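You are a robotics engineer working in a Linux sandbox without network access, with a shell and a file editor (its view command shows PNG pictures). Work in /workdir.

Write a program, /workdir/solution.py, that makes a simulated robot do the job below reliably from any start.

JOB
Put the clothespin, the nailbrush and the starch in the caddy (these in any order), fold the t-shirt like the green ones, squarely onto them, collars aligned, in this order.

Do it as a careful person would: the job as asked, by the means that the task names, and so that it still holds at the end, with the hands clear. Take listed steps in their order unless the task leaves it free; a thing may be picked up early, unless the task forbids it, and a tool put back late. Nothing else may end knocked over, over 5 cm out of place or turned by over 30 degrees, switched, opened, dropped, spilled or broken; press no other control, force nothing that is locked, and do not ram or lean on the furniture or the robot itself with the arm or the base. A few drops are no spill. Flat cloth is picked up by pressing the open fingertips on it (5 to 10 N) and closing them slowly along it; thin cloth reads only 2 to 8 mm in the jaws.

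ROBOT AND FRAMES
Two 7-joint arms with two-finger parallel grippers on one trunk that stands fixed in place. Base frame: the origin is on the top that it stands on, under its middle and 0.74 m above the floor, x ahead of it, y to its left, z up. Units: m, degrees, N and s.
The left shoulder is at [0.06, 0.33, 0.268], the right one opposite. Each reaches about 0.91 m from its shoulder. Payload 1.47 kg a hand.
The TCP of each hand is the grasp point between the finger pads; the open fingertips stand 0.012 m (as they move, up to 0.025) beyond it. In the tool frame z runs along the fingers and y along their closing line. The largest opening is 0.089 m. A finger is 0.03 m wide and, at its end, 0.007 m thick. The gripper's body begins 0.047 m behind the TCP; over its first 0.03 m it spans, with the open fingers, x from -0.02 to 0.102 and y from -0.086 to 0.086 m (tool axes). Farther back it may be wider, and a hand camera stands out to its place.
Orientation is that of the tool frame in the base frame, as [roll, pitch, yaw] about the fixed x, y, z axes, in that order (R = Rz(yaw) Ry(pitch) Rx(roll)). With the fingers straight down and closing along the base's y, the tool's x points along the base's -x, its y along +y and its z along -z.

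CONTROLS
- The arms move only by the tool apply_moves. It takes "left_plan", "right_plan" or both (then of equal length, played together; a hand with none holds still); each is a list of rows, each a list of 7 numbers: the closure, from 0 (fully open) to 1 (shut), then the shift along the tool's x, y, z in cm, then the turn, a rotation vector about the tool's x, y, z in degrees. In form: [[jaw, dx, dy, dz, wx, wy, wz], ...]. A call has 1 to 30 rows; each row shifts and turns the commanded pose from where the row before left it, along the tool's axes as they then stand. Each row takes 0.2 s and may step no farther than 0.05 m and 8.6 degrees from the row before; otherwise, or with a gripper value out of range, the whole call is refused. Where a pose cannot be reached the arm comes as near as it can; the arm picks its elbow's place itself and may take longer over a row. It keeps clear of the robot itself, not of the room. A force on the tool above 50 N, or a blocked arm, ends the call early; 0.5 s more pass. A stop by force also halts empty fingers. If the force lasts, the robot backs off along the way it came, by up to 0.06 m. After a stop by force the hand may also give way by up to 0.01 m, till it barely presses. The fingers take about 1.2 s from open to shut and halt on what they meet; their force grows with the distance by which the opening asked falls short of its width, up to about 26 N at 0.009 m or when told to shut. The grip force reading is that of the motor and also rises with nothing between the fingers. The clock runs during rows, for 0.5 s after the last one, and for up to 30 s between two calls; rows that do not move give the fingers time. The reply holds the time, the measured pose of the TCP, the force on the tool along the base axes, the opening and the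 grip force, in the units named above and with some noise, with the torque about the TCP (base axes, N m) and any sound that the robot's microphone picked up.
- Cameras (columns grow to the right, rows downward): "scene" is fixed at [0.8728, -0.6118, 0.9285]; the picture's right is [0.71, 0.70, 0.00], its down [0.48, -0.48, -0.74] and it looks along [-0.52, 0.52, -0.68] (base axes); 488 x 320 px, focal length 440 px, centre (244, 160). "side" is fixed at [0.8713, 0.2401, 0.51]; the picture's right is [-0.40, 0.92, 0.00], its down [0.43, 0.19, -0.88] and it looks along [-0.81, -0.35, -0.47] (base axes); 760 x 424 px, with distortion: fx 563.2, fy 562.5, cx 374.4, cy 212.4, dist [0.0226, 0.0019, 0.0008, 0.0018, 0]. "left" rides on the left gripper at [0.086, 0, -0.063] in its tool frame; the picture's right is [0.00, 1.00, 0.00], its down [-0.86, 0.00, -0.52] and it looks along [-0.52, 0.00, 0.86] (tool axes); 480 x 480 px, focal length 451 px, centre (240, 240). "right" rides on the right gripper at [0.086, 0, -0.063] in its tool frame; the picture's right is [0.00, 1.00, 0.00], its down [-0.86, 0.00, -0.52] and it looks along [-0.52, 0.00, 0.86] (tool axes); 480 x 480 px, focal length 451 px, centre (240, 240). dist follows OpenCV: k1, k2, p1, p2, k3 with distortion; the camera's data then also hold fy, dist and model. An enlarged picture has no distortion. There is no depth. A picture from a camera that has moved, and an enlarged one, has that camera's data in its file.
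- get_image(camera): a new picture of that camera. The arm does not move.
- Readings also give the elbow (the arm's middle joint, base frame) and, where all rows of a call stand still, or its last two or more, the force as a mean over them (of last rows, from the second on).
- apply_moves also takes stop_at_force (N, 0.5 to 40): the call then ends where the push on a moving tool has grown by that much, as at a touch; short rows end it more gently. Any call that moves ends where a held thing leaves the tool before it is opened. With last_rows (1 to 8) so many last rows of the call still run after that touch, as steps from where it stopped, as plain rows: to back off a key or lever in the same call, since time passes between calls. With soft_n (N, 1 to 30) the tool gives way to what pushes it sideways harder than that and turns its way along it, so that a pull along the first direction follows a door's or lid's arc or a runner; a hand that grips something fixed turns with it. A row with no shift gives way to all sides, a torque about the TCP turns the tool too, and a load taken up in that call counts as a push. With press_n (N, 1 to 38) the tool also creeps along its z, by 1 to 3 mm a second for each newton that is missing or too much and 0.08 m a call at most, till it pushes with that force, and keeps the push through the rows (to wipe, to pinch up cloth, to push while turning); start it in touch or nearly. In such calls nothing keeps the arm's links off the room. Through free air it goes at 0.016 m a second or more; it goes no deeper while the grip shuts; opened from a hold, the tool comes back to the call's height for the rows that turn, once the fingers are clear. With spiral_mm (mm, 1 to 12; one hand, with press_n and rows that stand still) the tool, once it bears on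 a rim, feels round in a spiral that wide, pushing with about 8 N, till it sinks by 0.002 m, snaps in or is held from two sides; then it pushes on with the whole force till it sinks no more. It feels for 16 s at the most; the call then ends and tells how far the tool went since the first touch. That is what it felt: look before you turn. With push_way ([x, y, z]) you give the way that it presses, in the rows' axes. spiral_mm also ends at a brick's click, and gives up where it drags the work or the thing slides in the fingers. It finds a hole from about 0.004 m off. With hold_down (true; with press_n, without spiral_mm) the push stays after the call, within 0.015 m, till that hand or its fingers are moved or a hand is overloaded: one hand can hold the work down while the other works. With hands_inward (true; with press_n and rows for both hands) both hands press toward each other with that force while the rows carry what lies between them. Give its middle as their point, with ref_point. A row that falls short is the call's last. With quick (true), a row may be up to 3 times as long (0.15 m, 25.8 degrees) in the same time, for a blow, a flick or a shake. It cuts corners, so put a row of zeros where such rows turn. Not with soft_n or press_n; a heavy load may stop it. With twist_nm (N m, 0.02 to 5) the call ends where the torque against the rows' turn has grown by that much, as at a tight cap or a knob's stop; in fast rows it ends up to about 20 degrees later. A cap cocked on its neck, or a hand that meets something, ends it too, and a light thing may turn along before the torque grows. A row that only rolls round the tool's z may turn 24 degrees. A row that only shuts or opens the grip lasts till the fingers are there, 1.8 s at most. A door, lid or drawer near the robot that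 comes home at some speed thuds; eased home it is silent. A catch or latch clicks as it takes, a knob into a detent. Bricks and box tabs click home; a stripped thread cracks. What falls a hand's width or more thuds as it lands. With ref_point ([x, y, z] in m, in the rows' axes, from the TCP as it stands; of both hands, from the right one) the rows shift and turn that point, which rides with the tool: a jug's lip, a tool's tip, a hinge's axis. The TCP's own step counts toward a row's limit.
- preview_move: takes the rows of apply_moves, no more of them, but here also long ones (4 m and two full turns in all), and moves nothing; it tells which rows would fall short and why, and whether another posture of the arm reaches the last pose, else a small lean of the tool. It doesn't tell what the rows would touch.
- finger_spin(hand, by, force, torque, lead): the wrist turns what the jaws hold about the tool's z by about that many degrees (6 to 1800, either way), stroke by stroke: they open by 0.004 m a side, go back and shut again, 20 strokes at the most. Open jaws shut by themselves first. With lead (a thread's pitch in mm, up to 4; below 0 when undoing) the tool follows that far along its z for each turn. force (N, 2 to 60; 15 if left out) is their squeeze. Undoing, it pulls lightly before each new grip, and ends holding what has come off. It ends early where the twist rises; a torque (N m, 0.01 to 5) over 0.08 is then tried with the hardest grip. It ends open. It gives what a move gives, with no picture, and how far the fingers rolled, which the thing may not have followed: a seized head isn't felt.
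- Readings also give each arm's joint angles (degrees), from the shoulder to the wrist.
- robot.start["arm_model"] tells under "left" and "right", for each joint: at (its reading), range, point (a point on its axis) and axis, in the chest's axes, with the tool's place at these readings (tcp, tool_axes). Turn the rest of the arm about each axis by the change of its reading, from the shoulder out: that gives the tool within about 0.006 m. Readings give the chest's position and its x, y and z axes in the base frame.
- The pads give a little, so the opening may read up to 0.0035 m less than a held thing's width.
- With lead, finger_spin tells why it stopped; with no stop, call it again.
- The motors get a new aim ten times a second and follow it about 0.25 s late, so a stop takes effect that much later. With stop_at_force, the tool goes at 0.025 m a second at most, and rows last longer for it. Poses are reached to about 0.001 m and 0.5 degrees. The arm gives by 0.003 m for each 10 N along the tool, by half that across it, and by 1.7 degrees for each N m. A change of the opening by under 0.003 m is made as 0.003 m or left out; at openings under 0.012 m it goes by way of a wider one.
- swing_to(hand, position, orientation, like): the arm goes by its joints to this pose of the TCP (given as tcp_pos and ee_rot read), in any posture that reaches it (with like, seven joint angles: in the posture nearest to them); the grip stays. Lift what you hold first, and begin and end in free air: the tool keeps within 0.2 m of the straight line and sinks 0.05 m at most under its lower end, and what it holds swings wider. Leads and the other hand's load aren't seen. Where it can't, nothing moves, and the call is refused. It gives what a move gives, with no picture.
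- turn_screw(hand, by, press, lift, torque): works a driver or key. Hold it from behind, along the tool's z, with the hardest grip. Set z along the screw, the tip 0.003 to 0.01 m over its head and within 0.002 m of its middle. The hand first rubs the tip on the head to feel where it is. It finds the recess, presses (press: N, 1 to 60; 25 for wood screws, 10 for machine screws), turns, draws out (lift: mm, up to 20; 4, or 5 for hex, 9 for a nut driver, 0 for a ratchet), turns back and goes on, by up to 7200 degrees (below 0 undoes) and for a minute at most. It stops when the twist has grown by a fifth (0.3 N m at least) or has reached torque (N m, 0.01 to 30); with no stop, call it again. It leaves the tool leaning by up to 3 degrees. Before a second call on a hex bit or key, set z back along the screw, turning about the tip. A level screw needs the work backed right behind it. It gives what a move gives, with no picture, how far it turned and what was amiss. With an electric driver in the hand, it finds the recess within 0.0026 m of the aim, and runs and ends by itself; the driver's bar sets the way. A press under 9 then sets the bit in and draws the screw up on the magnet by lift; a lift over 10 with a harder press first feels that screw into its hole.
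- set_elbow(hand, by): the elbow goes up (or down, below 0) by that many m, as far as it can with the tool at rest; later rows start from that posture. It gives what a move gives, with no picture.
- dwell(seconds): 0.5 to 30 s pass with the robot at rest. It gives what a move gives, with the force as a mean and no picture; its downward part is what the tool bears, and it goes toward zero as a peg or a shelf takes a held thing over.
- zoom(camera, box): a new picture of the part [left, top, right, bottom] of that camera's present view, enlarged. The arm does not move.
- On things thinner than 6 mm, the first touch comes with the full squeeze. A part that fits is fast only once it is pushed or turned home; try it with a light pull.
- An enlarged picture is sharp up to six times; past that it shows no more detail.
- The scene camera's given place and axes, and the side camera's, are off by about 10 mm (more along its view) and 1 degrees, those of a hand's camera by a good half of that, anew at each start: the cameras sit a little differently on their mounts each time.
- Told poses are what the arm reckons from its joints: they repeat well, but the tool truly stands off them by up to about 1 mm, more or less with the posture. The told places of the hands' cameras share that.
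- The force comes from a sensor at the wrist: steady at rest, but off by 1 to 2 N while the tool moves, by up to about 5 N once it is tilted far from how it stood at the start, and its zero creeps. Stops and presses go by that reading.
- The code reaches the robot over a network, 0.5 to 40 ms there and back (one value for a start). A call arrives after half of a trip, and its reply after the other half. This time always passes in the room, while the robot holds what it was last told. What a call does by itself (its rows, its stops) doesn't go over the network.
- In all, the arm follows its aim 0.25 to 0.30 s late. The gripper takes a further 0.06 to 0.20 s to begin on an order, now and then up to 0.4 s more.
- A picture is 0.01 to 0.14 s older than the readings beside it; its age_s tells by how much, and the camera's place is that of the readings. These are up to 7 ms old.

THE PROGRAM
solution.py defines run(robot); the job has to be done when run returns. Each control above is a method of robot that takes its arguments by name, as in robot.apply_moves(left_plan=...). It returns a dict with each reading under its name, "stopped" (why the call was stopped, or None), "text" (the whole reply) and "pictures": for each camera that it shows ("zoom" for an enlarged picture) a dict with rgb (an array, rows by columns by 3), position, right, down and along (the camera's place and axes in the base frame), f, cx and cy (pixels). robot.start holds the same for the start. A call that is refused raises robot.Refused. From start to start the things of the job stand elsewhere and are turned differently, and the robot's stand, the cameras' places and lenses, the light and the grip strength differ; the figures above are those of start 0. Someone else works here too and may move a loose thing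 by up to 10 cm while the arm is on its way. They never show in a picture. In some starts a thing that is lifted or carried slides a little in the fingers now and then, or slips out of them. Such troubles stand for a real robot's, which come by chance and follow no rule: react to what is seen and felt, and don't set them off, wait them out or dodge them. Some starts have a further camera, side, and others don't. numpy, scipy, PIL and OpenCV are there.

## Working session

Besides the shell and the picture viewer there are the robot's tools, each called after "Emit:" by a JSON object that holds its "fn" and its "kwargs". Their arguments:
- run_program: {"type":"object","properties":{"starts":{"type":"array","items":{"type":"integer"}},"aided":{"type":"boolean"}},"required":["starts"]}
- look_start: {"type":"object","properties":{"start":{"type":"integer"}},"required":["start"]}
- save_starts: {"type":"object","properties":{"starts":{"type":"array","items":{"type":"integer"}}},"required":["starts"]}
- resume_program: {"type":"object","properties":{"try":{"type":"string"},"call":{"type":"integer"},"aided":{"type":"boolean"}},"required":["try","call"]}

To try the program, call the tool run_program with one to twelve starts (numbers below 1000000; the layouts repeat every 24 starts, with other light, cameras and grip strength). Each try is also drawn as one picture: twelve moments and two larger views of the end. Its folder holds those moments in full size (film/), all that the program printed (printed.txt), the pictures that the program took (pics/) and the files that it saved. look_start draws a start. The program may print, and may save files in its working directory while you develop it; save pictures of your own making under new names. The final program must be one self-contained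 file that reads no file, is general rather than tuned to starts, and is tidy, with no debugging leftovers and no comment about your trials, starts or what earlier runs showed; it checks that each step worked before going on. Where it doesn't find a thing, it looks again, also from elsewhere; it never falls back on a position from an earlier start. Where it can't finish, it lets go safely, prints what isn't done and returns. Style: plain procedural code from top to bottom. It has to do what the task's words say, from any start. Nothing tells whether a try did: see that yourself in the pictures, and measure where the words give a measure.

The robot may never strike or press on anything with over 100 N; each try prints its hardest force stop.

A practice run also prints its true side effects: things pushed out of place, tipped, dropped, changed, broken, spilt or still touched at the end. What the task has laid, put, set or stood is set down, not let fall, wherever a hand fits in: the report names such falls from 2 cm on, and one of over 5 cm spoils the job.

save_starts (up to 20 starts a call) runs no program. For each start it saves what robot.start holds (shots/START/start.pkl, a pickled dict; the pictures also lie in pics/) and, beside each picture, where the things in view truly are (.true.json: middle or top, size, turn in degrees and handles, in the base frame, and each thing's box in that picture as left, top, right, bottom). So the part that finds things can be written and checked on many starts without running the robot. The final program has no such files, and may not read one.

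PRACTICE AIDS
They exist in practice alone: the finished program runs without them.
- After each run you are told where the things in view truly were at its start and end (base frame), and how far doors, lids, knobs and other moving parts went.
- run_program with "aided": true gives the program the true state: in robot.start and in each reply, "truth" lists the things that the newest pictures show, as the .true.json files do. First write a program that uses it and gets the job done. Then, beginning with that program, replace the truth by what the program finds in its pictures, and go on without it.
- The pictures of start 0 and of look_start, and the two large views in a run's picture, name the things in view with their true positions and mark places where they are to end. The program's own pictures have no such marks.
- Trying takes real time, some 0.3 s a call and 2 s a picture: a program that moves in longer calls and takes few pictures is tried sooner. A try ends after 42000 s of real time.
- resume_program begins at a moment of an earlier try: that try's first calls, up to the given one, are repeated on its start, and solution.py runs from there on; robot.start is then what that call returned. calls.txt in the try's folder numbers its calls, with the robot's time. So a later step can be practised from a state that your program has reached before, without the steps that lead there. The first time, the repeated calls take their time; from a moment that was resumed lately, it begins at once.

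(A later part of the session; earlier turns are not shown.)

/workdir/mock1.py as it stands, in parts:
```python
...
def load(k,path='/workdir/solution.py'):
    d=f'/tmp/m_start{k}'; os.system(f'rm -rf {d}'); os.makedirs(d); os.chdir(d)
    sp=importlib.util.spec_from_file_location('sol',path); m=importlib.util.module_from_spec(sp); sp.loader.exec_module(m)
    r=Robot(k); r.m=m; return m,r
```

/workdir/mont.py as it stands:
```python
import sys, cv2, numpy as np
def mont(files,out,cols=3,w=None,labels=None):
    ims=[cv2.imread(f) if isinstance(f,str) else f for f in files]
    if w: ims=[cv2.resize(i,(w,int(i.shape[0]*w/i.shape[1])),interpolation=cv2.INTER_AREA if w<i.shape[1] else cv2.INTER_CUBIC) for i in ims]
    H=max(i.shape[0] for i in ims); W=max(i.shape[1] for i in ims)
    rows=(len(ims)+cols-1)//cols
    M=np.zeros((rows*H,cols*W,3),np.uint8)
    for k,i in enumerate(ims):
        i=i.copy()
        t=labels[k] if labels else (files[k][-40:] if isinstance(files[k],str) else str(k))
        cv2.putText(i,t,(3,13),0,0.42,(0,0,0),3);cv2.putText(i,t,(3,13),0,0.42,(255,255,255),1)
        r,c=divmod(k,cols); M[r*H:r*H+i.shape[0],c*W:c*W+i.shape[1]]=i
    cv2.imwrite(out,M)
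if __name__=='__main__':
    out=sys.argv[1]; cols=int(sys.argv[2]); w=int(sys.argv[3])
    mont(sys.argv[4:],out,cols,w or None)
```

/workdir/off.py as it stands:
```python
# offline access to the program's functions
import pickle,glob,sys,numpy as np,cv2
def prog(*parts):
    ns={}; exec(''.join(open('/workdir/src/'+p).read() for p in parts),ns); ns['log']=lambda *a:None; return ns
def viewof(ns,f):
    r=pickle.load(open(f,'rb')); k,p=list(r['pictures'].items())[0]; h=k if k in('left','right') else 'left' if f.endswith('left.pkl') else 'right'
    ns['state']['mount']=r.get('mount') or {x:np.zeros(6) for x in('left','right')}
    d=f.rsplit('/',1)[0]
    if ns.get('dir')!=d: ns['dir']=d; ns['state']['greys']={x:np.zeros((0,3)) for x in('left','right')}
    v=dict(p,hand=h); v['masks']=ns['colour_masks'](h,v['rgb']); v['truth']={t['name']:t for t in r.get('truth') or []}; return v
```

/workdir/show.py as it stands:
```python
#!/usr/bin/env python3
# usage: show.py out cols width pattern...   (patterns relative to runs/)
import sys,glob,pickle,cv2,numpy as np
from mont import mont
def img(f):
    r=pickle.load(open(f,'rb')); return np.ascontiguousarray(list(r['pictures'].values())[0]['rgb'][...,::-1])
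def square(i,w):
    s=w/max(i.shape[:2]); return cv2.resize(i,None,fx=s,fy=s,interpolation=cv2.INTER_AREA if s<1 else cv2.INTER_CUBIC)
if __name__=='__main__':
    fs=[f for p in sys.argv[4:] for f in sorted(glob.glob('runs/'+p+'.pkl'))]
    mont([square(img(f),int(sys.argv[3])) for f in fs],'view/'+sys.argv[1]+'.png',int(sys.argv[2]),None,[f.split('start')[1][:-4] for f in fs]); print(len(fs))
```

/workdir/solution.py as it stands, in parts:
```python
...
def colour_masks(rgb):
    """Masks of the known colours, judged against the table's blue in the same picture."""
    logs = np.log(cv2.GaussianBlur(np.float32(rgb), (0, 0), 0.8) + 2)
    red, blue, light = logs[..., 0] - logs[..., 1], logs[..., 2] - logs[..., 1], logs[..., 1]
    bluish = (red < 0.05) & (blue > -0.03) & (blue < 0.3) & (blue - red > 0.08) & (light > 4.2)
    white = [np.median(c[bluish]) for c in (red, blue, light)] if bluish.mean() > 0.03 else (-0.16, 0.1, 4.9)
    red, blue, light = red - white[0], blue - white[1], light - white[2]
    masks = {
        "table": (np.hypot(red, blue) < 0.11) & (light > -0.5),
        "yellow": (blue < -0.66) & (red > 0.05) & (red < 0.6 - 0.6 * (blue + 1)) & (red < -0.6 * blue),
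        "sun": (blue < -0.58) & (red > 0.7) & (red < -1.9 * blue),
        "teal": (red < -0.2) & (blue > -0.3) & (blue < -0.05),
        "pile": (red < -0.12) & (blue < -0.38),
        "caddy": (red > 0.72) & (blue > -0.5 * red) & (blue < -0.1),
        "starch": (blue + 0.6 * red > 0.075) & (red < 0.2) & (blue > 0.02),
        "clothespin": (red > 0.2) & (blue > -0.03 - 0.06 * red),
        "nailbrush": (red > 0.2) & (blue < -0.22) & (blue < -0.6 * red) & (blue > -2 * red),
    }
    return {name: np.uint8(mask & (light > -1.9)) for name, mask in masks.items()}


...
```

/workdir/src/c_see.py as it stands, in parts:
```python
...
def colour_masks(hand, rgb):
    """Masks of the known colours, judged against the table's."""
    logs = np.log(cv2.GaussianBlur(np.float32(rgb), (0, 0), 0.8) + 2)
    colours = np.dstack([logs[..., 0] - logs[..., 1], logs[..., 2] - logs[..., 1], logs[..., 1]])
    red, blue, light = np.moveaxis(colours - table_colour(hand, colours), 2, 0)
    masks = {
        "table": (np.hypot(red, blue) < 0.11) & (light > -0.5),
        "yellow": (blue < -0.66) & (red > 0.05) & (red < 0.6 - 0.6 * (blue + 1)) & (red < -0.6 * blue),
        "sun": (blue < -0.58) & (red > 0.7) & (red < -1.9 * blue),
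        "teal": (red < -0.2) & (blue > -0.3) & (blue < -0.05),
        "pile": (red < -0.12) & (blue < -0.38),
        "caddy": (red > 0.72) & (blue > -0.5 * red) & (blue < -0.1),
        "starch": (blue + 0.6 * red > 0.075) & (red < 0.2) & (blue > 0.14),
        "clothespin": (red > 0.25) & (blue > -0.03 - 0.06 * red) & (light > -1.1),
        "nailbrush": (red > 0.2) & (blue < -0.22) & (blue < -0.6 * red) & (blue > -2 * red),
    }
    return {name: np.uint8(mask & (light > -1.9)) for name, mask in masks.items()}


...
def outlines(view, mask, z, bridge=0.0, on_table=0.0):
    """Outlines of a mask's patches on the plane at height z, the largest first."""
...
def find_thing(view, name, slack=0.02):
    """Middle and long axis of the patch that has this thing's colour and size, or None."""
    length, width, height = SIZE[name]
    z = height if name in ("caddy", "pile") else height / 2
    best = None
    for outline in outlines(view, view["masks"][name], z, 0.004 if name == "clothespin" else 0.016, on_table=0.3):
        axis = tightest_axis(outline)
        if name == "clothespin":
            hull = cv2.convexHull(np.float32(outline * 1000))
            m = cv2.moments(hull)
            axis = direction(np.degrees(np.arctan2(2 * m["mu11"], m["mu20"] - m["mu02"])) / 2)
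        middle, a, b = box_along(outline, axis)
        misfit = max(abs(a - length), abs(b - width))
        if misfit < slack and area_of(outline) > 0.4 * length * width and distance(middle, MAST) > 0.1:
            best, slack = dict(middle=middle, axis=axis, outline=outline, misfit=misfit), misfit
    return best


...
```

View /workdir/view/a.png

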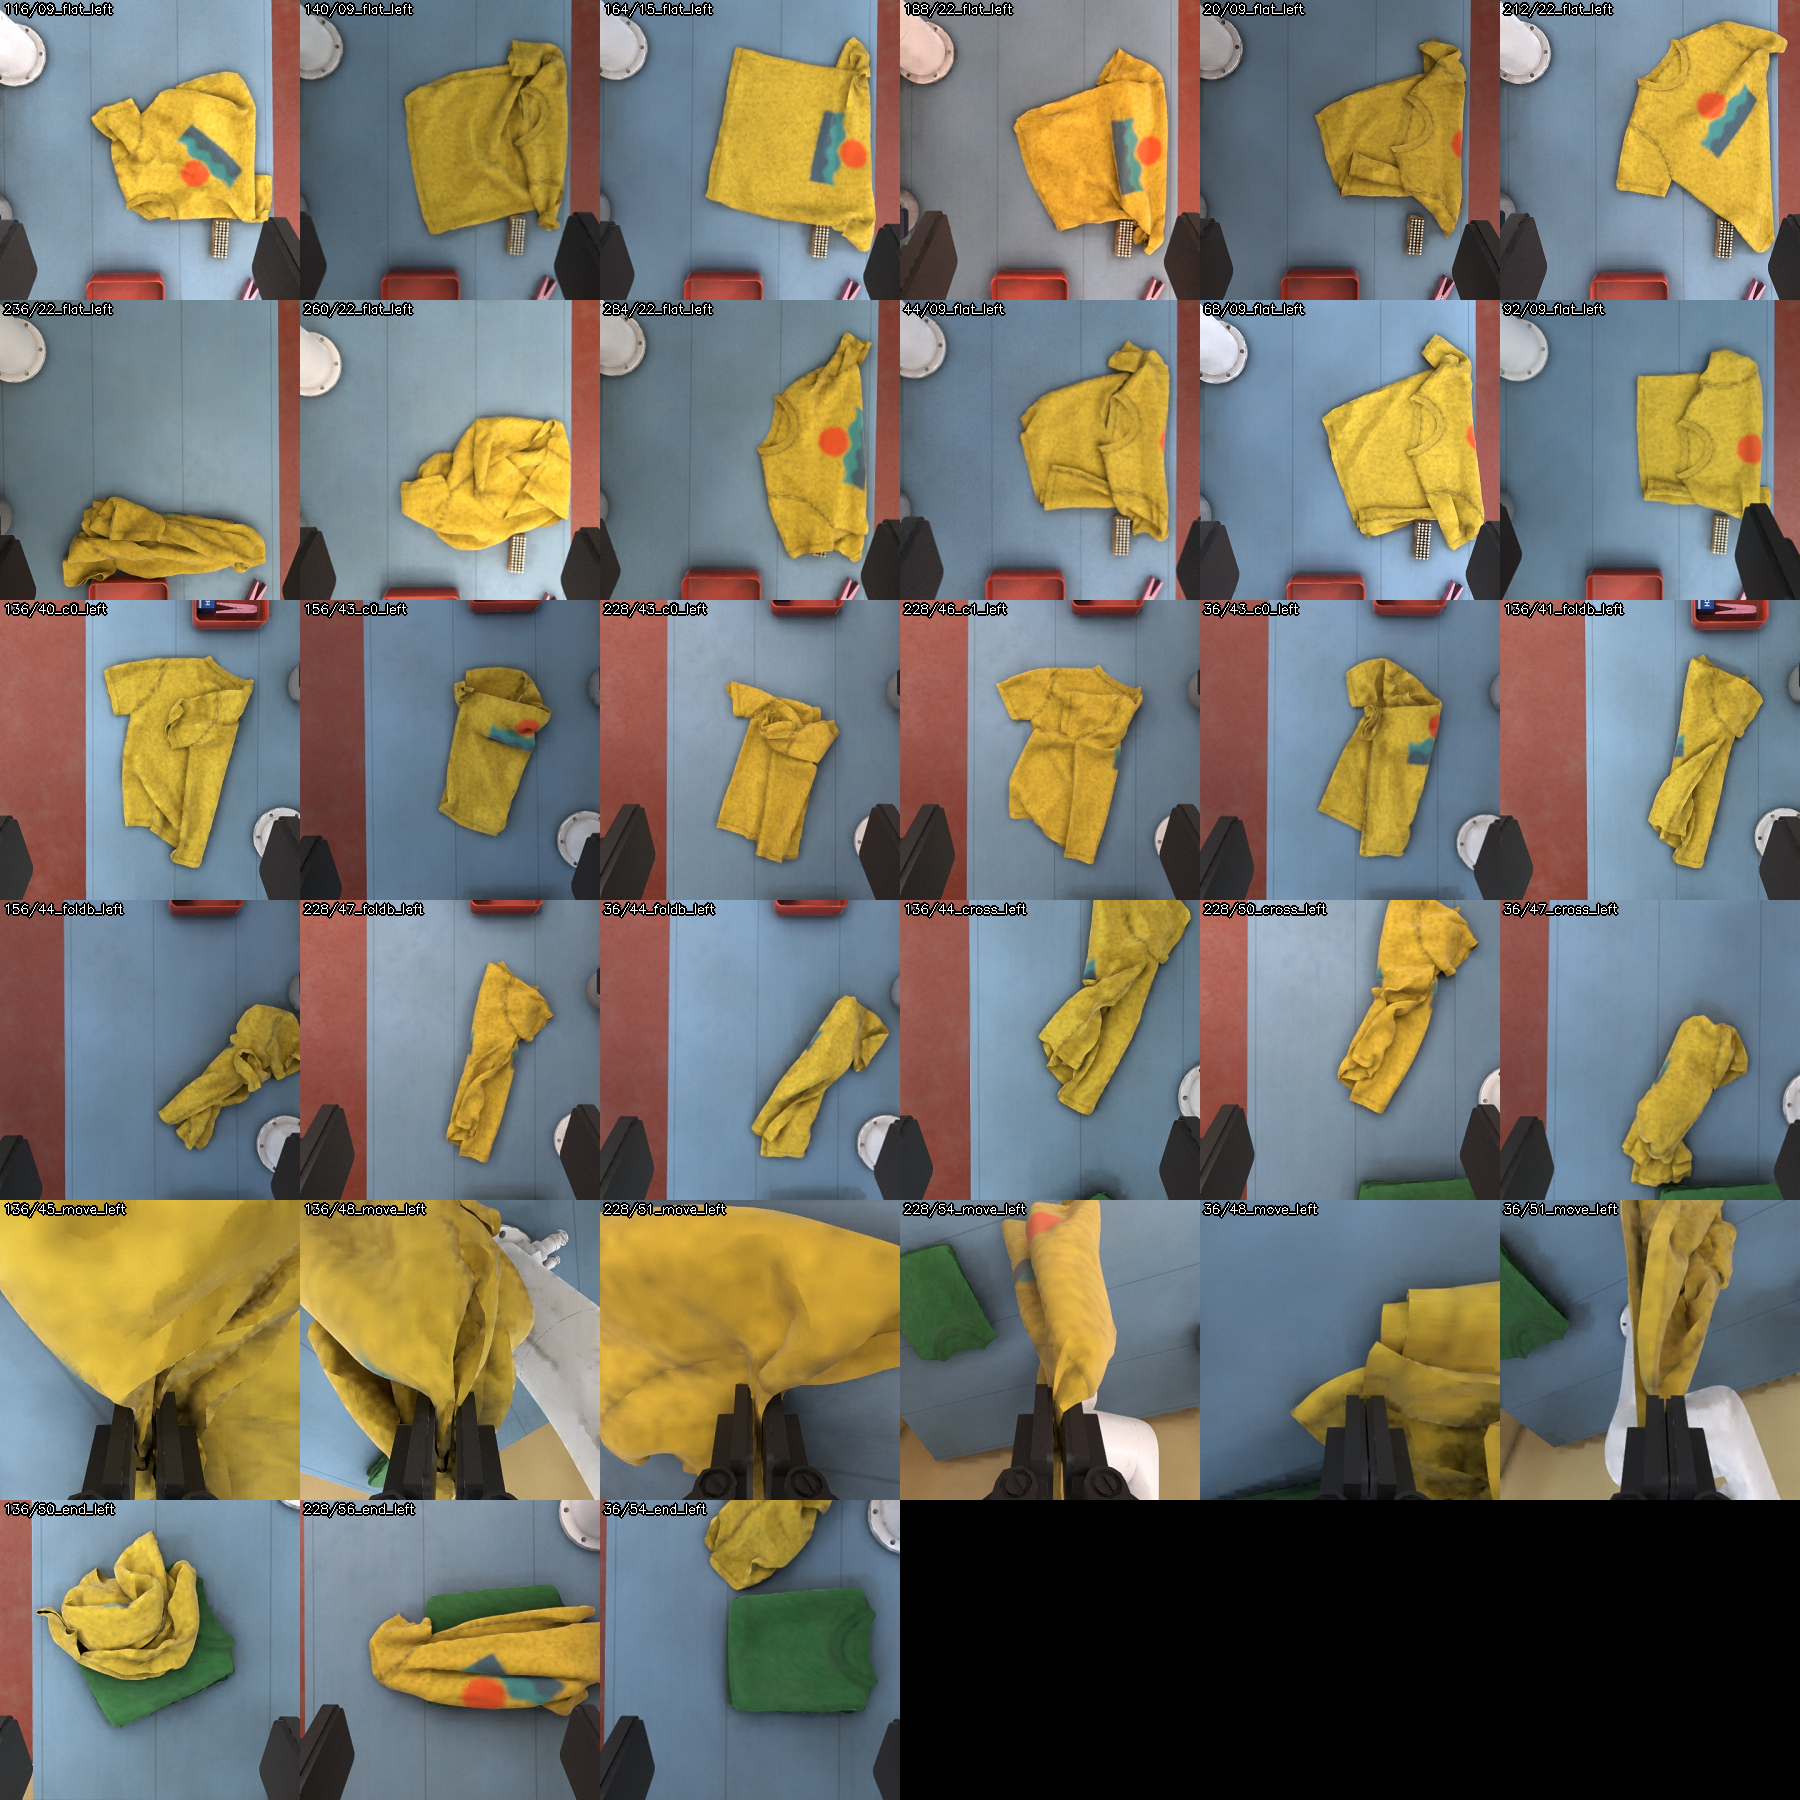

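```bash
cd /workdir; python3 - <<'E'
import pickle,glob,numpy as np
M=pickle.load(open('shots/0/start.pkl','rb'))['arm_model']
for h in M: print(h,np.round(M[h]['range']).tolist())
for d in ('007_start20','007_start136'):
  for f in sorted(glob.glob(f'runs/{d}/*.pkl')):
    s=pickle.load(open(f,'rb'))['state']
    if 'scene' in f or 'side' in f: continue
    print(f.split('/')[-1][:16].ljust(16),*[f"{h[0]} {np.round(s[h+'_tcp_pos'],2).tolist()} {np.int32(s[h+'_joint angles']).tolist()}" for h in('left','right')])
E
```

```text
left [[-175.0, 175.0], [-116.0, 118.0], [-175.0, 175.0], [-3.0, 181.0], [-175.0, 175.0], [-95.0, 178.0], [-175.0, 175.0]]
right [[-175.0, 175.0], [-116.0, 118.0], [-175.0, 175.0], [-3.0, 181.0], [-175.0, 175.0], [-95.0, 178.0], [-175.0, 175.0]]
01_survey_left.p l [0.38, 0.59, 0.48] [-23, 22, -47, 51, 38, 138, -140] r [0.38, -0.19, 0.48] [56, -35, -33, 107, 8, 88, -62]
02_survey_right. l [0.38, 0.59, 0.48] [-23, 22, -47, 51, 38, 138, -140] r [0.38, -0.19, 0.48] [56, -35, -33, 107, 8, 88, -62]
03_survey_left.p l [0.36, 0.19, 0.5] [9, -27, -5, 104, 28, 99, -79] r [0.38, -0.49, 0.48] [63, -39, -66, 81, -5, 115, -89]
04_survey_right. l [0.36, 0.19, 0.5] [9, -27, -5, 104, 28, 99, -79] r [0.38, -0.49, 0.48] [63, -39, -66, 81, -5, 115, -89]
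05_survey_left.p l [0.41, 0.07, 0.29] [12, -9, 22, 117, 3, 72, -57] r [0.38, -0.28, 0.29] [3, -30, 3, 135, 2, 74, 96]
06_survey_right. l [0.41, 0.07, 0.29] [12, -9, 22, 117, 3, 72, -57] r [0.38, -0.28, 0.29] [3, -30, 3, 135, 2, 74, 96]
07_survey_left.p l [0.49, 0.15, 0.28] [2, -2, 19, 110, 1, 72, 21] r [0.46, -0.2, 0.29] [19, -10, -1, 118, 0, 72, 18]
08_survey_right. l [0.49, 0.15, 0.28] [2, -2, 19, 110, 1, 72, 21] r [0.46, -0.2, 0.29] [19, -10, -1, 118, 0, 72, 18]
09_survey_left.p l [0.41, 0.23, 0.29] [-10, -24, 22, 129, 9, 73, 96] r [0.38, -0.12, 0.29] [37, -18, -3, 126, -1, 71, -55]
10_survey_right. l [0.41, 0.23, 0.29] [-10, -24, 22, 129, 9, 73, 96] r [0.38, -0.12, 0.29] [37, -18, -3, 126, -1, 71, -55]
11_items_right.p l [0.4, 0.45, 0.24] [5, -23, -22, 135, -9, 66, -71] r [0.38, -0.19, 0.48] [37, -29, -23, 107, 18, 90, -71]
12_items_right.p l [0.4, 0.45, 0.24] [5, -23, -22, 135, -9, 66, -71] r [0.38, -0.19, 0.48] [37, -29, -23, 107, 18, 91, -71]
13_items_right.p l [0.4, 0.45, 0.24] [5, -23, -22, 135, -9, 66, -71] r [0.48, -0.05, 0.19] [39, 8, -6, 113, 1, 57, -51]
14_items_right.p l [0.4, 0.45, 0.24] [5, -23, -22, 135, -9, 67, -71] r [0.47, -0.05, 0.08] [39, 17, -4, 120, 2, 42, -53]
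15_items_right.p l [0.4, 0.45, 0.24] [5, -23, -22, 135, -9, 66, -71] r [0.27, -0.21, 0.08] [32, -31, -4, 172, -3, 39, 31]
16_items_right.p l [0.4, 0.45, 0.24] [5, -23, -22, 135, -9, 66, -71] r [0.38, -0.19, 0.48] [68, -39, -38, 107, 2, 87, -56]
17_items_right.p l [0.4, 0.45, 0.24] [5, -23, -22, 135, -9, 67, -71] r [0.38, -0.19, 0.48] [67, -40, -37, 108, 2, 87, -56]
18_items_right.p l [0.4, 0.45, 0.24] [5, -23, -22, 135, -9, 67, -71] r [0.53, -0.18, 0.18] [65, 10, -50, 115, 10, 58, -53]
19_items_right.p l [0.4, 0.45, 0.24] [5, -23, -22, 135, -9, 66, -71] r [0.53, -0.18, 0.09] [62, 22, -45, 121, 22, 44, -61]
20_items_right.p l [0.4, 0.45, 0.24] [5, -23, -22, 135, -9, 66, -71] r [0.28, -0.16, 0.08] [65, -25, -31, 165, -21, 39, 54]
21_items_right.p l [0.4, 0.45, 0.24] [5, -23, -22, 135, -9, 66, -71] r [0.38, -0.19, 0.48] [95, -58, -42, 107, -20, 91, -35]
22_items_right.p l [0.4, 0.45, 0.24] [5, -23, -22, 135, -9, 67, -71] r [0.38, -0.19, 0.48] [95, -57, -42, 107, -19, 91, -35]
23_items_right.p l [0.4, 0.45, 0.24] [5, -23, -22, 135, -9, 67, -71] r [0.42, -0.25, 0.19] [78, -33, -59, 139, -32, 63, 13]
24_items_right.p l [0.4, 0.45, 0.24] [5, -23, -22, 135, -9, 67, -71] r [0.42, -0.25, 0.08] [91, -19, -79, 146, -30, 41, 9]
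25_items_right.p l [0.4, 0.45, 0.24] [5, -23, -22, 135, -9, 67, -71] r [0.38, -0.19, 0.48] [93, -56, -42, 107, -18, 90, -37]
26_items_right.p l [0.4, 0.45, 0.24] [5, -23, -22, 135, -9, 67, -71] r [0.38, -0.19, 0.48] [93, -56, -42, 107, -18, 91, -37]
27_items_right.p l [0.4, 0.45, 0.24] [5, -23, -22, 135, -9, 67, -71] r [0.42, -0.25, 0.18] [75, -31, -57, 139, -29, 61, 11]
28_items_right.p l [0.4, 0.45, 0.24] [5, -23, -22, 135, -9, 66, -71] r [0.42, -0.25, 0.09] [88, -17, -77, 147, -27, 40, 6]
29_items_right.p l [0.4, 0.45, 0.24] [5, -23, -22, 135, -9, 66, -71] r [0.38, -0.19, 0.48] [91, -56, -41, 108, -17, 90, -37]
30_items_right.p l [0.4, 0.45, 0.24] [5, -23, -22, 135, -9, 66, -71] r [0.38, -0.19, 0.48] [92, -55, -42, 107, -17, 90, -38]
31_items_right.p l [0.4, 0.45, 0.24] [5, -23, -22, 135, -9, 66, -71] r [0.42, -0.25, 0.18] [74, -29, -56, 139, -28, 61, 10]
32_items_right.p l [0.4, 0.45, 0.24] [5, -23, -22, 135, -9, 66, -71] r [0.42, -0.25, 0.09] [85, -16, -74, 148, -25, 39, 5]
33_items_right.p l [0.4, 0.45, 0.24] [5, -23, -22, 135, -9, 66, -71] r [0.38, -0.19, 0.48] [91, -54, -42, 107, -16, 90, -39]
34_items_right.p l [0.4, 0.45, 0.24] [5, -23, -22, 135, -9, 66, -71] r [0.38, -0.19, 0.48] [91, -54, -42, 107, -16, 90, -39]
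35_items_right.p l [0.4, 0.45, 0.24] [5, -23, -22, 135, -9, 66, -71] r [0.42, -0.25, 0.18] [72, -28, -55, 139, -26, 61, 9]
36_items_right.p l [0.4, 0.45, 0.24] [5, -23, -22, 135, -9, 66, -71] r [0.42, -0.25, 0.08] [83, -14, -72, 148, -21, 38, 2]
37_items_right.p l [0.4, 0.45, 0.24] [5, -23, -22, 135, -9, 66, -71] r [0.38, -0.19, 0.48] [89, -54, -42, 107, -15, 89, -39]
38_heap_left.pkl l [0.35, 0.17, 0.52] [25, -28, -12, 101, 24, 97, -70] r [0.4, -0.45, 0.25] [63, -58, -59, 131, -46, 89, -37]
01_survey_left.p l [0.38, 0.59, 0.48] [-17, 26, -61, 50, 44, 141, -143] r [0.38, -0.19, 0.48] [55, -34, -32, 108, 9, 88, -63]
02_survey_right. l [0.38, 0.59, 0.48] [-17, 26, -61, 50, 44, 141, -143] r [0.38, -0.19, 0.48] [55, -34, -32, 108, 9, 88, -63]
03_survey_left.p l [0.36, 0.19, 0.5] [17, -28, -10, 104, 26, 97, -76] r [0.38, -0.49, 0.48] [63, -38, -66, 80, -4, 115, -90]
04_survey_right. l [0.36, 0.19, 0.5] [17, -28, -10, 104, 26, 97, -76] r [0.38, -0.49, 0.48] [63, -38, -66, 80, -4, 115, -90]
05_survey_left.p l [0.33, 0.07, 0.28] [17, -21, 22, 127, 8, 73, -53] r [0.38, -0.28, 0.29] [4, -30, 3, 135, 1, 74, 96]
06_survey_right. l [0.33, 0.07, 0.28] [17, -21, 22, 127, 8, 73, -53] r [0.38, -0.28, 0.29] [4, -30, 3, 135, 1, 74, 96]
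07_survey_left.p l [0.41, 0.15, 0.29] [-1, -18, 25, 124, 8, 72, 19] r [0.46, -0.2, 0.29] [20, -11, -1, 119, 0, 71, 18]
08_survey_right. l [0.41, 0.15, 0.29] [-1, -18, 25, 124, 8, 72, 19] r [0.46, -0.2, 0.29] [20, -11, -1, 119, 0, 71, 18]
09_survey_left.p l [0.33, 0.23, 0.28] [-18, -45, 28, 140, 20, 81, 89] r [0.38, -0.12, 0.29] [34, -18, -1, 126, 0, 72, -56]
10_survey_right. l [0.33, 0.23, 0.28] [-18, -45, 28, 140, 20, 81, 89] r [0.38, -0.12, 0.29] [34, -18, -1, 126, 0, 72, -56]
11_items_right.p l [0.4, 0.45, 0.25] [4, -23, -20, 135, -8, 66, -72] r [0.38, -0.19, 0.48] [36, -29, -22, 107, 19, 90, -72]
12_items_right.p l [0.4, 0.45, 0.25] [4, -23, -20, 135, -8, 66, -71] r [0.38, -0.19, 0.48] [36, -28, -22, 106, 19, 91, -72]
13_items_right.p l [0.4, 0.45, 0.25] [4, -23, -20, 135, -8, 66, -72] r [0.32, -0.07, 0.18] [9, -20, 34, 141, 13, 56, 73]
14_items_right.p l [0.4, 0.45, 0.25] [4, -23, -20, 135, -8, 66, -71] r [0.32, -0.07, 0.08] [5, -5, 39, 148, 5, 36, 80]
15_items_right.p l [0.4, 0.45, 0.25] [4, -23, -20, 135, -8, 66, -71] r [0.38, -0.19, 0.48] [20, -26, -12, 106, 24, 93, -78]
16_items_right.p l [0.4, 0.45, 0.25] [4, -23, -20, 135, -8, 66, -72] r [0.38, -0.19, 0.48] [20, -26, -12, 106, 24, 93, -77]
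17_items_right.p l [0.4, 0.45, 0.25] [4, -23, -20, 135, -8, 66, -71] r [0.37, -0.09, 0.18] [-2, -14, 38, 135, 10, 56, 66]
18_items_right.p l [0.4, 0.45, 0.25] [4, -23, -20, 135, -8, 66, -71] r [0.38, -0.09, 0.09] [-4, 0, 41, 142, 0, 36, 75]
19_items_right.p l [0.4, 0.45, 0.25] [4, -23, -20, 135, -8, 66, -71] r [0.18, -0.21, 0.09] [8, -46, 32, 173, 32, 66, 11]
20_items_right.p l [0.4, 0.45, 0.25] [4, -23, -20, 135, -8, 66, -71] r [0.38, -0.19, 0.48] [29, -27, -18, 106, 21, 92, -75]
21_items_right.p l [0.4, 0.45, 0.25] [4, -23, -20, 135, -8, 66, -72] r [0.38, -0.19, 0.48] [29, -28, -17, 107, 21, 92, -75]
22_items_right.p l [0.4, 0.45, 0.25] [4, -23, -20, 135, -8, 66, -72] r [0.26, -0.33, 0.18] [-8, -29, 7, 150, 3, 83, 43]
23_items_right.p l [0.4, 0.45, 0.25] [4, -23, -20, 135, -8, 66, -72] r [0.26, -0.32, 0.09] [-6, -29, 10, 167, 5, 56, 44]
24_items_right.p l [0.4, 0.45, 0.25] [4, -23, -20, 135, -8, 66, -71] r [0.19, -0.16, 0.09] [24, -31, 22, 167, 26, 56, 25]
25_items_right.p l [0.4, 0.45, 0.25] [4, -23, -20, 135, -8, 66, -71] r [0.38, -0.19, 0.48] [42, -30, -26, 106, 16, 90, -69]
26_items_right.p l [0.4, 0.45, 0.25] [4, -23, -20, 135, -8, 66, -72] r [0.38, -0.19, 0.48] [42, -31, -26, 107, 16, 89, -69]
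27_items_right.p l [0.4, 0.45, 0.25] [4, -23, -20, 135, -8, 66, -72] r [0.35, -0.18, 0.18] [16, -26, 11, 149, 5, 57, 34]
28_items_right.p l [0.4, 0.45, 0.25] [4, -23, -20, 135, -8, 66, -71] r [0.35, -0.18, 0.09] [15, -13, 13, 157, 4, 35, 36]
29_items_right.p l [0.4, 0.45, 0.25] [4, -23, -20, 135, -8, 66, -71] r [0.24, -0.18, 0.08] [20, -23, 13, 164, 16, 52, 20]
30_items_right.p l [0.4, 0.45, 0.25] [4, -23, -20, 135, -8, 66, -71] r [0.38, -0.19, 0.48] [41, -30, -25, 107, 17, 90, -70]
31_heap_left.pkl l [0.35, 0.17, 0.52] [23, -28, -10, 101, 24, 98, -71] r [0.4, -0.45, 0.24] [19, -26, -34, 135, -15, 68, -65]
34_tail_right.pk l [0.32, 0.31, 0.27] [98, -102, -43, 137, -47, 119, -20] r [0.39, -0.06, 0.32] [49, -24, -19, 131, 21, 56, -69]
37_s1_left.pkl   l [0.35, 0.17, 0.52] [103, -58, -36, 102, -22, 96, -26] r [0.4, -0.45, 0.24] [27, -29, -40, 134, -19, 69, -62]
40_c0_left.pkl   l [0.35, 0.17, 0.52] [71, -40, -34, 102, 2, 91, -49] r [0.4, -0.45, 0.24] [40, -35, -49, 133, -27, 73, -54]
41_foldb_left.pk l [0.35, 0.17, 0.52] [68, -38, -32, 102, 4, 91, -51] r [0.4, -0.45, 0.24] [53, -46, -56, 132, -37, 79, -45]
44_cross_left.pk l [0.35, 0.28, 0.4] [64, -61, -41, 124, -10, 88, -56] r [0.4, -0.45, 0.25] [54, -48, -56, 132, -39, 81, -43]
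45_move_left.pkl l [0.27, 0.14, 0.03] [84, -12, -49, 165, -23, 24, -58] r [0.45, -0.14, 0.3] [93, -48, -63, 127, -19, 60, -49]
48_move_left.pkl l [0.16, 0.19, 0.25] [81, -43, -21, 145, -8, 99, -47] r [0.45, -0.14, 0.3] [93, -48, -63, 127, -19, 60, -49]
50_end_left.pkl  l [0.3, 0.65, 0.35] [60, -66, -66, 86, -32, 121, -97] r [0.45, -0.14, 0.3] [93, -48, -63, 127, -19, 60, -50]
```

```bash
cd /workdir; head -c 1500 runs/007_start20/calls.txt; echo; cat titems.py; python3 titems.py 'runs/007*/*_survey_*.pkl' 'runs/007*/*_items_*.pkl' 'runs/00[45]*/[LR][0-3].pkl' | tail -30
```

```text
1 2.1 s apply_moves
2 2.1 s get_image
3 2.1 s get_image
4 4.4 s apply_moves
5 4.4 s get_image
6 4.5 s get_image
7 8.0 s apply_moves
8 8.0 s get_image
9 8.0 s get_image
10 9.6 s apply_moves
11 9.6 s get_image
12 9.7 s get_image
13 11.2 s apply_moves
14 11.2 s get_image
15 11.3 s get_image
16 15.2 s apply_moves
17 15.2 s preview_move
18 15.2 s preview_move
19 15.2 s preview_move
20 15.2 s preview_move
21 15.2 s preview_move
22 15.3 s preview_move
23 15.3 s preview_move
24 15.3 s preview_move
25 15.3 s preview_move
26 15.3 s preview_move
27 15.4 s preview_move
28 15.4 s preview_move
29 15.4 s preview_move
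30 15.4 s preview_move
31 15.4 s preview_move
32 15.4 s preview_move
33 15.5 s preview_move
34 15.5 s preview_move
35 15.5 s preview_move
36 15.5 s preview_move
37 15.5 s preview_move
38 15.5 s preview_move
39 15.6 s preview_move
40 15.6 s preview_move
41 15.6 s preview_move
42 15.6 s preview_move
43 15.6 s preview_move
44 15.6 s preview_move
45 15.7 s preview_move
46 15.7 s preview_move
47 15.7 s preview_move
48 15.7 s preview_move
49 15.7 s preview_move
50 15.8 s preview_move
51 15.8 s preview_move
52 15.8 s preview_move
53 15.8 s preview_move
54 15.8 s preview_move
55 15.8 s preview_move
56 15.8 s preview_move
57 15.9 s preview_move
58 15.9 s preview_move
59 15.9 s preview_move
60 15.9 s preview_move
61 15.9 s preview_move
62 15.9 s preview_move
63 16.0 s preview_move
64 16.0 s preview_move
65 16.0 s preview_move
66 16.0 s preview_move
67 16.0 s preview_move
68 16.1 s previe
# regression test of find_thing on saved pictures
import sys
from off import *
ns=prog('a_head.py','b_move.py','c_see.py'); globals().update(ns)
res={}
for f in sorted(sum((glob.glob(p) for p in sys.argv[1:]),[])):
    v=viewof(ns,f); T=v['truth']
    if 'caddy' in T: cad=T['caddy']['centre']
    for n in('starch','clothespin','nailbrush','caddy','pile'):
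        t=T.get(n if n!='pile' else 'folded green t-shirt'); close=v['position'][2]<0.33
        got=find_thing(v,n,0.028 if close else 0.016 if n!='pile' else 0.02); key=(n,'close' if close else 'far')
        if t is None:
            if got and n not in('pile','caddy'): print('FALSE',f[5:],n,got['middle'].round(2))
            continue
        pl,ax=camera(v); d=(np.array(t['centre'])-pl)@ax; px=d[:2]/d[2]*451+240; r=SIZE[n][0]/2/d[2]*451
        if px.min()<r or px.max()>480-r or (px[1]+r>310 and abs(px[0]-240)+r>130) or t['centre'][2]>0.035: continue
        if n in SIZE and n not in('caddy','pile') and t['centre'][2]>SIZE[n][2]/2+0.002: continue
        if close and n in('caddy','pile') or (close and abs(px[0]-240)>70): continue
        e=None if got is None else (distance(got['middle'],t['centre'])*1000,abs((angle_of(got['axis'])-t['yaw']+45)%90-45))
        res.setdefault(key,[]).append(e)
        if e is None or e[0]>9 or e[1]>8: print('BAD',f[5:],n,e and np.round(e),round(v['position'][2],2))
for k,v in sorted(res.items()):
    g=np.array([e for e in v if e]); print(k,len(g),'/',len(v),'median',np.median(g,0).round(1),'max',g.max(0).round(1))
BAD 007_start64/04_survey_right.pkl clothespin [11.  0.] 0.58
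BAD 007_start64/08_survey_right.pkl starch [10.  0.] 0.35
BAD 007_start64/08_survey_right.pkl caddy None 0.35
BAD 007_start64/09_survey_left.pkl starch None 0.35
BAD 007_start64/10_survey_right.pkl starch [10.  0.] 0.35
BAD 007_start92/02_survey_right.pkl starch None 0.58
BAD 007_start92/08_survey_right.pkl caddy [15.  0.] 0.35
BAD 007_start92/09_survey_left.pkl nailbrush [14.  0.] 0.35
BAD 007_start92/10_survey_right.pkl starch None 0.35
BAD 007_start92/11_items_right.pkl starch None 0.58
BAD 007_start92/12_items_right.pkl starch None 0.58
BAD 007_start92/16_items_right.pkl starch None 0.58
BAD 007_start92/17_items_right.pkl starch None 0.58
BAD 007_start92/21_items_right.pkl starch None 0.58
BAD 007_start92/22_items_right.pkl starch None 0.58
BAD 007_start92/25_items_right.pkl starch None 0.58
BAD 007_start92/26_items_right.pkl starch None 0.58
BAD 007_start92/29_items_right.pkl starch None 0.58
BAD 007_start92/30_items_right.pkl starch None 0.58
BAD 007_start92/33_items_right.pkl starch None 0.58
BAD 007_start92/34_items_right.pkl starch None 0.58
BAD 007_start92/37_items_right.pkl starch None 0.58
('caddy', 'far') 10 / 18 median [10.3  0.2] max [30.7  1. ]
('clothespin', 'close') 22 / 22 median [2.5 0.3] max [5.4 0.5]
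('clothespin', 'far') 160 / 160 median [2.9 0.3] max [18.5  2.5]
('nailbrush', 'close') 22 / 22 median [1.2 0.3] max [3.6 0.7]
('nailbrush', 'far') 128 / 129 median [5.6 0.5] max [15.7  5.1]
('pile', 'far') 4 / 4 median [6.8 2.3] max [10.5  2.4]
('starch', 'close') 41 / 41 median [3.1 0.5] max [7.  1.6]
('starch', 'far') 158 / 221 median [2.5 0.4] max [20.3  2.1]
```

```bash
cd /workdir; python3 - <<'E'
s=open('src/c_see.py').read()
s=s.replace('''        "starch": (blue + 0.6 * red > 0.075) & (red < 0.2) & (blue > 0.14),
''','''        "starch": (blue + 0.6 * red > 0.075) & (red < 0.2) & (blue > 0.02),
        "starch in the shade": (blue + 0.6 * red > 0.075) & (red < 0.2) & (blue > 0.14),
''')
s=s.replace('''    for outline in outlines(view, view["masks"][name], z, 0.004 if name == "clothespin" else 0.016, on_table=0.3):
''','''    bridge = 0.004 if name == "clothespin" else 0.016
    masks = [mask for colour, mask in view["masks"].items() if colour.startswith(name)]
    for outline in (found for mask in masks for found in outlines(view, mask, z, bridge, on_table=0.3)):
''')
open('src/c_see.py','w').write(s)
E
python3 titems.py 'runs/007*/*_survey_*.pkl' 'runs/007*/*_items_*.pkl' 'runs/00[45]*/[LR][0-3].pkl' | grep -v '\[1[0-9]\.' | tail -40; ls runs/004_start19 runs/005_start19
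```

```text
BAD 004_start11/L1.pkl starch [9. 2.] 0.62
BAD 004_start5/L1.pkl clothespin [9. 1.] 0.62
BAD 004_start6/R3.pkl starch None 0.4
BAD 004_start9/R0.pkl nailbrush [9. 1.] 0.62
BAD 005_start10/L1.pkl nailbrush [9. 0.] 0.62
BAD 005_start21/R0.pkl starch [9. 0.] 0.62
BAD 005_start4/L1.pkl starch [9. 1.] 0.62
BAD 007_start108/08_survey_right.pkl nailbrush [9. 1.] 0.35
BAD 007_start108/08_survey_right.pkl caddy None 0.35
BAD 007_start136/08_survey_right.pkl caddy None 0.35
BAD 007_start136/09_survey_left.pkl starch None 0.35
BAD 007_start156/02_survey_right.pkl nailbrush [9. 0.] 0.58
BAD 007_start156/06_survey_right.pkl starch None 0.35
BAD 007_start156/08_survey_right.pkl starch [9. 0.] 0.35
BAD 007_start156/08_survey_right.pkl caddy None 0.35
BAD 007_start156/09_survey_left.pkl nailbrush None 0.35
BAD 007_start188/02_survey_right.pkl starch [20.  2.] 0.58
BAD 007_start188/08_survey_right.pkl caddy [31.  0.] 0.35
BAD 007_start208/06_survey_right.pkl starch None 0.35
BAD 007_start208/08_survey_right.pkl caddy None 0.35
BAD 007_start208/09_survey_left.pkl starch None 0.35
BAD 007_start228/08_survey_right.pkl caddy None 0.35
BAD 007_start280/06_survey_right.pkl nailbrush [9. 0.] 0.35
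BAD 007_start280/08_survey_right.pkl caddy None 0.35
BAD 007_start280/09_survey_left.pkl starch None 0.35
BAD 007_start36/06_survey_right.pkl starch None 0.35
BAD 007_start36/08_survey_right.pkl caddy None 0.35
BAD 007_start64/08_survey_right.pkl caddy None 0.35
BAD 007_start64/09_survey_left.pkl starch None 0.35
('clothespin', 'close') 22 / 22 median [2.5 0.3] max [5.4 0.5]
('nailbrush', 'close') 22 / 22 median [1.2 0.3] max [3.6 0.7]
('starch', 'close') 41 / 41 median [3.1 0.5] max [7.  1.6]
('starch', 'far') 213 / 221 median [2.1 0.5] max [20.3  2.1]
runs/004_start19:
L0.pkl
L1.pkl
L2.pkl
L3.pkl
R0.pkl
R1.pkl
R2.pkl
R3.pkl
calls.txt
film
film.png
pics
printed.txt
solution.py

runs/005_start19:
L0.pkl
L1.pkl
L2.pkl
R0.pkl
R1.pkl
calls.txt
film
film.png
log.txt
pics
printed.txt
solution.py
```

```bash
cd /workdir; grep -h '^scan' runs/007_start20/log.txt | sed 's/row [0-9] (row [0-9]: //g; s/; short by/ /g' | cut -c1-330; ./show.py a 3 600 '007_start36/*_end_*'; grep -h -A1 "rows 3" runs/007_start{136,228,36}/log.txt | grep -E 'foldb|cross|move' | cut -c1-230
```

```text
scan left 0 90 0  0.2:ok 0.18:ok 0.165:joint 4 at its end (1 is at the shoulder)  0.01 0.15:joint 4 at its end (1 is at the shoulder)  0.03 0.135:joint 4 at its end (1 is at the shoulder)  0.04 0.12:joint 4 at its end (1 is at the shoulder)  0.06
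scan left 0 90 12  0.2:ok 0.18:ok 0.165:ok 0.15:ok 0.135:the arm would meet the robot's body  0.008 m an 0.12:the arm would meet the robot's body  0.031 m an
scan left 0 90 24  0.2:ok 0.18:ok 0.165:ok 0.15:ok 0.135:ok 0.12:the arm would meet the robot's body  0.016 m an
scan left 0 180 0  0.2:ok 0.18:ok 0.165:joint 4 at its end (1 is at the shoulder)  0.01 0.15:joint 4 at its end (1 is at the shoulder)  0.03 0.135:joint 2, 4 at its end (1 is at the shoulder)  0 0.12:joint 2, 4 at its end (1 is at the shoulder)  0
scan left 0 180 12  0.2:ok 0.18:ok 0.165:ok 0.15:ok 0.135:ok 0.12:ok
scan left 0 180 24  0.2:ok 0.18:ok 0.165:ok 0.15:ok 0.135:ok 0.12:ok
scan left 20 90 0  0.2:ok 0.18:ok 0.165:joint 4 at its end (1 is at the shoulder)  0.01 0.15:joint 2, 4 at its end (1 is at the shoulder)  0 0.135:joint 2, 4 at its end (1 is at the shoulder)  0 0.12:joint 4 at its end (1 is at the shoulder)  0.06
scan left 20 90 12  0.2:ok 0.18:ok 0.165:ok 0.15:ok 0.135:the arm would meet the robot's body  0.008 m an 0.12:the arm would meet the robot's body  0.031 m an
scan left 20 90 24  0.2:ok 0.18:ok 0.165:ok 0.15:ok 0.135:ok 0.12:the arm would meet the robot's body  0.013 m an
scan left 20 180 0  0.2:ok 0.18:ok 0.165:joint 4 at its end (1 is at the shoulder)  0.01 0.15:joint 2, 4 at its end (1 is at the shoulder)  0 0.135:joint 2, 4 at its end (1 is at the shoulder)  0 0.12:joint 2, 4 at its end (1 is at the shoulder)  0
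scan left 20 180 12  0.2:ok 0.18:ok 0.165:ok 0.15:ok 0.135:ok 0.12:ok
scan left 20 180 24  0.2:ok 0.18:ok 0.165:ok 0.15:ok 0.135:ok 0.12:ok
scan right 0 90 0  0.2:ok 0.18:ok 0.165:joint 4 at its end (1 is at the shoulder)  0.01 0.15:joint 2, 4 at its end (1 is at the shoulder)  0 0.135:joint 2, 4 at its end (1 is at the shoulder)  0 0.12:joint 4 at its end (1 is at the shoulder)  0.06
scan right 0 90 12  0.2:ok 0.18:ok 0.165:ok 0.15:ok 0.135:the arm would meet the robot's body  0.016 m an 0.12:the arm would meet the robot's body  0.033 m an
scan right 0 90 24  0.2:ok 0.18:ok 0.165:ok 0.15:ok 0.135:ok 0.12:the arm would meet the robot's body  0.017 m an
scan right 0 180 0  0.2:ok 0.18:ok 0.165:joint 4 at its end (1 is at the shoulder)  0.01 0.15:joint 2, 4 at its end (1 is at the shoulder)  0 0.135:joint 2, 4 at its end (1 is at the shoulder)  0 0.12:joint 2, 4 at its end (1 is at the shoulder)  0
scan right 0 180 12  0.2:ok 0.18:ok 0.165:ok 0.15:ok 0.135:ok 0.12:ok
scan right 0 180 24  0.2:ok 0.18:ok 0.165:ok 0.15:ok 0.135:ok 0.12:ok
scan right 45 90 0  0.2:ok 0.18:ok 0.165:joint 4 at its end (1 is at the shoulder)  0.02 0.15:joint 2, 4 at its end (1 is at the shoulder)  0 0.135:joint 2, 4 at its end (1 is at the shoulder)  0 0.12:joint 2, 4 at its end (1 is at the shoulder)  0
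scan right 45 90 12  0.2:ok 0.18:ok 0.165:ok 0.15:ok 0.135:the arm would meet the robot's body  0.02 m and 0.12:the arm would meet the robot's body  0.021 m an
scan right 45 90 24  0.2:ok 0.18:ok 0.165:ok 0.15:ok 0.135:ok 0.12:the arm would meet the robot's body  0.008 m an
scan right 45 180 0  0.2:ok 0.18:ok 0.165:joint 4 at its end (1 is at the shoulder)  0.01 0.15:joint 2, 4 at its end (1 is at the shoulder)  0 0.135:joint 2, 4 at its end (1 is at the shoulder)  0 0.12:joint 2, 4 at its end (1 is at the shoulder)  0
scan right 45 180 12  0.2:ok 0.18:ok 0.165:ok 0.15:ok 0.135:ok 0.12:ok
scan right 45 180 24  0.2:ok 0.18:ok 0.165:ok 0.15:ok 0.135:ok 0.12:ok
3
  [foldb] rows 3 t 145.7 real 28 l [0.375, 0.292, 0.007] [81, 0, 0] F[0.5, 0.1, 0.3] o0.0343 g0.1 e0.10 r [0.426, -0.022, 0.008] [261, 0, 0] F[0.5, -0.5, -0.4] o0.0341 g0.0 e0.15 
  [foldb] rows 3 t 151.6 real 196 l [0.376, 0.291, 0.003] [81, 0, 0] F[-0.4, 0.5, 6.0] o0.0023 g10.4 e0.11 r [0.427, -0.021, 0.002] [261, 0, 0] F[0.8, -0.1, 5.6] o0.0039 g27.7 e0.15 
  [foldb] rows 12 t 154.6 real 195 l [0.275, 0.307, 0.014] [81, 0, 0] F[0.5, 0.1, 0.7] o0.0023 g10.4 e-0.02 r [0.14, 0.024, 0.018] [261, 0, 0] F[0.2, -0.8, 0.1] o0.0039 g27.5 e0.07 
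  [cross] rows 3 t 168.3 real 242 l [0.175, 0.202, 0.002] [50, 0, 10] F[-0.3, 1.1, 4.9] o0.0 g23.1 e0.03 r [0.296, 0.168, 0.004] [165, -12, 3] F[0.2, -0.3, 6.1] o0.0065 g4.5 e0.12 
  [cross] rows 4 t 170.5 real 81 l [0.168, 0.181, 0.005] [50, 6, 8] F[0.2, 0.1, 0.3] o0.0 g22.7 e0.03 r [0.291, 0.145, 0.004] [165, -14, 4] F[0.5, 0.6, 2.2] o0.006 g2.9 e0.12 
  [move] rows 3 t 187.0 real 307 l [0.274, 0.143, 0.008] [64, 0, 0] F[0.4, 1.1, 7.6] o0.0075 g13.0 e0.10 
  [move] rows 7 t 189.0 real 81 l [0.158, 0.201, 0.228] [64, -14, 19] F[0.3, 0.1, -0.6] o0.0073 g11.6 e0.05 
  [move] rows 3 t 209.0 real 177 l [0.202, 0.004, 0.005] [163, 7, 24] F[-0.8, -0.9, 10.2] o0.0041 g5.0 e0.14 
  [move] rows 15 t 213.4 real 117 l [0.289, 0.293, 0.452] [163, 0, 0] F[-0.1, -0.2, -1.4] o0.0041 g4.3 e-0.06 
  [foldb] rows 3 t 141.1 real 18 l [0.401, 0.252, 0.007] [60, 0, 0] F[0.3, -0.2, -0.5] o0.0339 g0.1 e0.12 r [0.341, -0.025, 0.008] [240, 0, 0] F[0.1, 0.2, 0.7] o0.0339 g0.0 e0.13 
  [foldb] rows 3 t 144.1 real 129 l [0.402, 0.252, 0.003] [60, 0, 0] F[-1.1, 0.5, 6.4] o0.0038 g22.3 e0.13 r [0.342, -0.024, 0.003] [240, 0, 1] F[-0.5, -0.5, 6.4] o0.0049 g21.9 e0.13 
  [foldb] rows 12 t 147.2 real 205 l [0.31, 0.303, 0.012] [60, 0, 0] F[0.5, 0.1, 2.3] o0.0038 g22.0 e0.02 r [0.09, 0.116, 0.018] [240, 0, 0] F[0.3, 0.3, 0.1] o0.0049 g22.0 e0.08 
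  [cross] rows 3 t 156.1 real 29 l [0.184, 0.234, 0.011] [30, -14, -2] F[0.1, -0.2, 0.4] o0.0399 g0.0 e-0.03 r [0.145, 0.023, 0.01] [145, 2, 12] F[0.2, 0.4, 0.8] o0.0395 g0.2 e0.07 
  [cross] rows 3 t 158.6 real 96 l [0.182, 0.233, 0.005] [30, -14, -3] F[0.5, 0.9, 4.7] o0.0018 g21.8 e-0.03 r [0.145, 0.025, 0.005] [145, 2, 12] F[0.4, -0.5, 5.7] o0.0035 g21.7 e0.08 
  [cross] rows 7 t 160.8 real 85 l [0.256, 0.338, 0.105] [30, -9, -15] F[-0.1, -0.5, -0.4] o0.0018 g22.0 e-0.10 r [0.217, 0.125, 0.105] [145, 2, 14] F[0.0, 0.8, 0.1] o0.0035 g22.4 e0.08 
  [move] rows 3 t 174.5 real 125 l [0.363, 0.453, 0.003] [152, 0, 0] F[-1.6, -0.9, 8.1] o0.0007 g22.3 e0.10 
  [move] rows 12 t 177.6 real 106 l [0.246, 0.23, 0.382] [152, -8, 4] F[0.0, -0.1, -0.5] o0.0007 g21.5 e-0.10 
```

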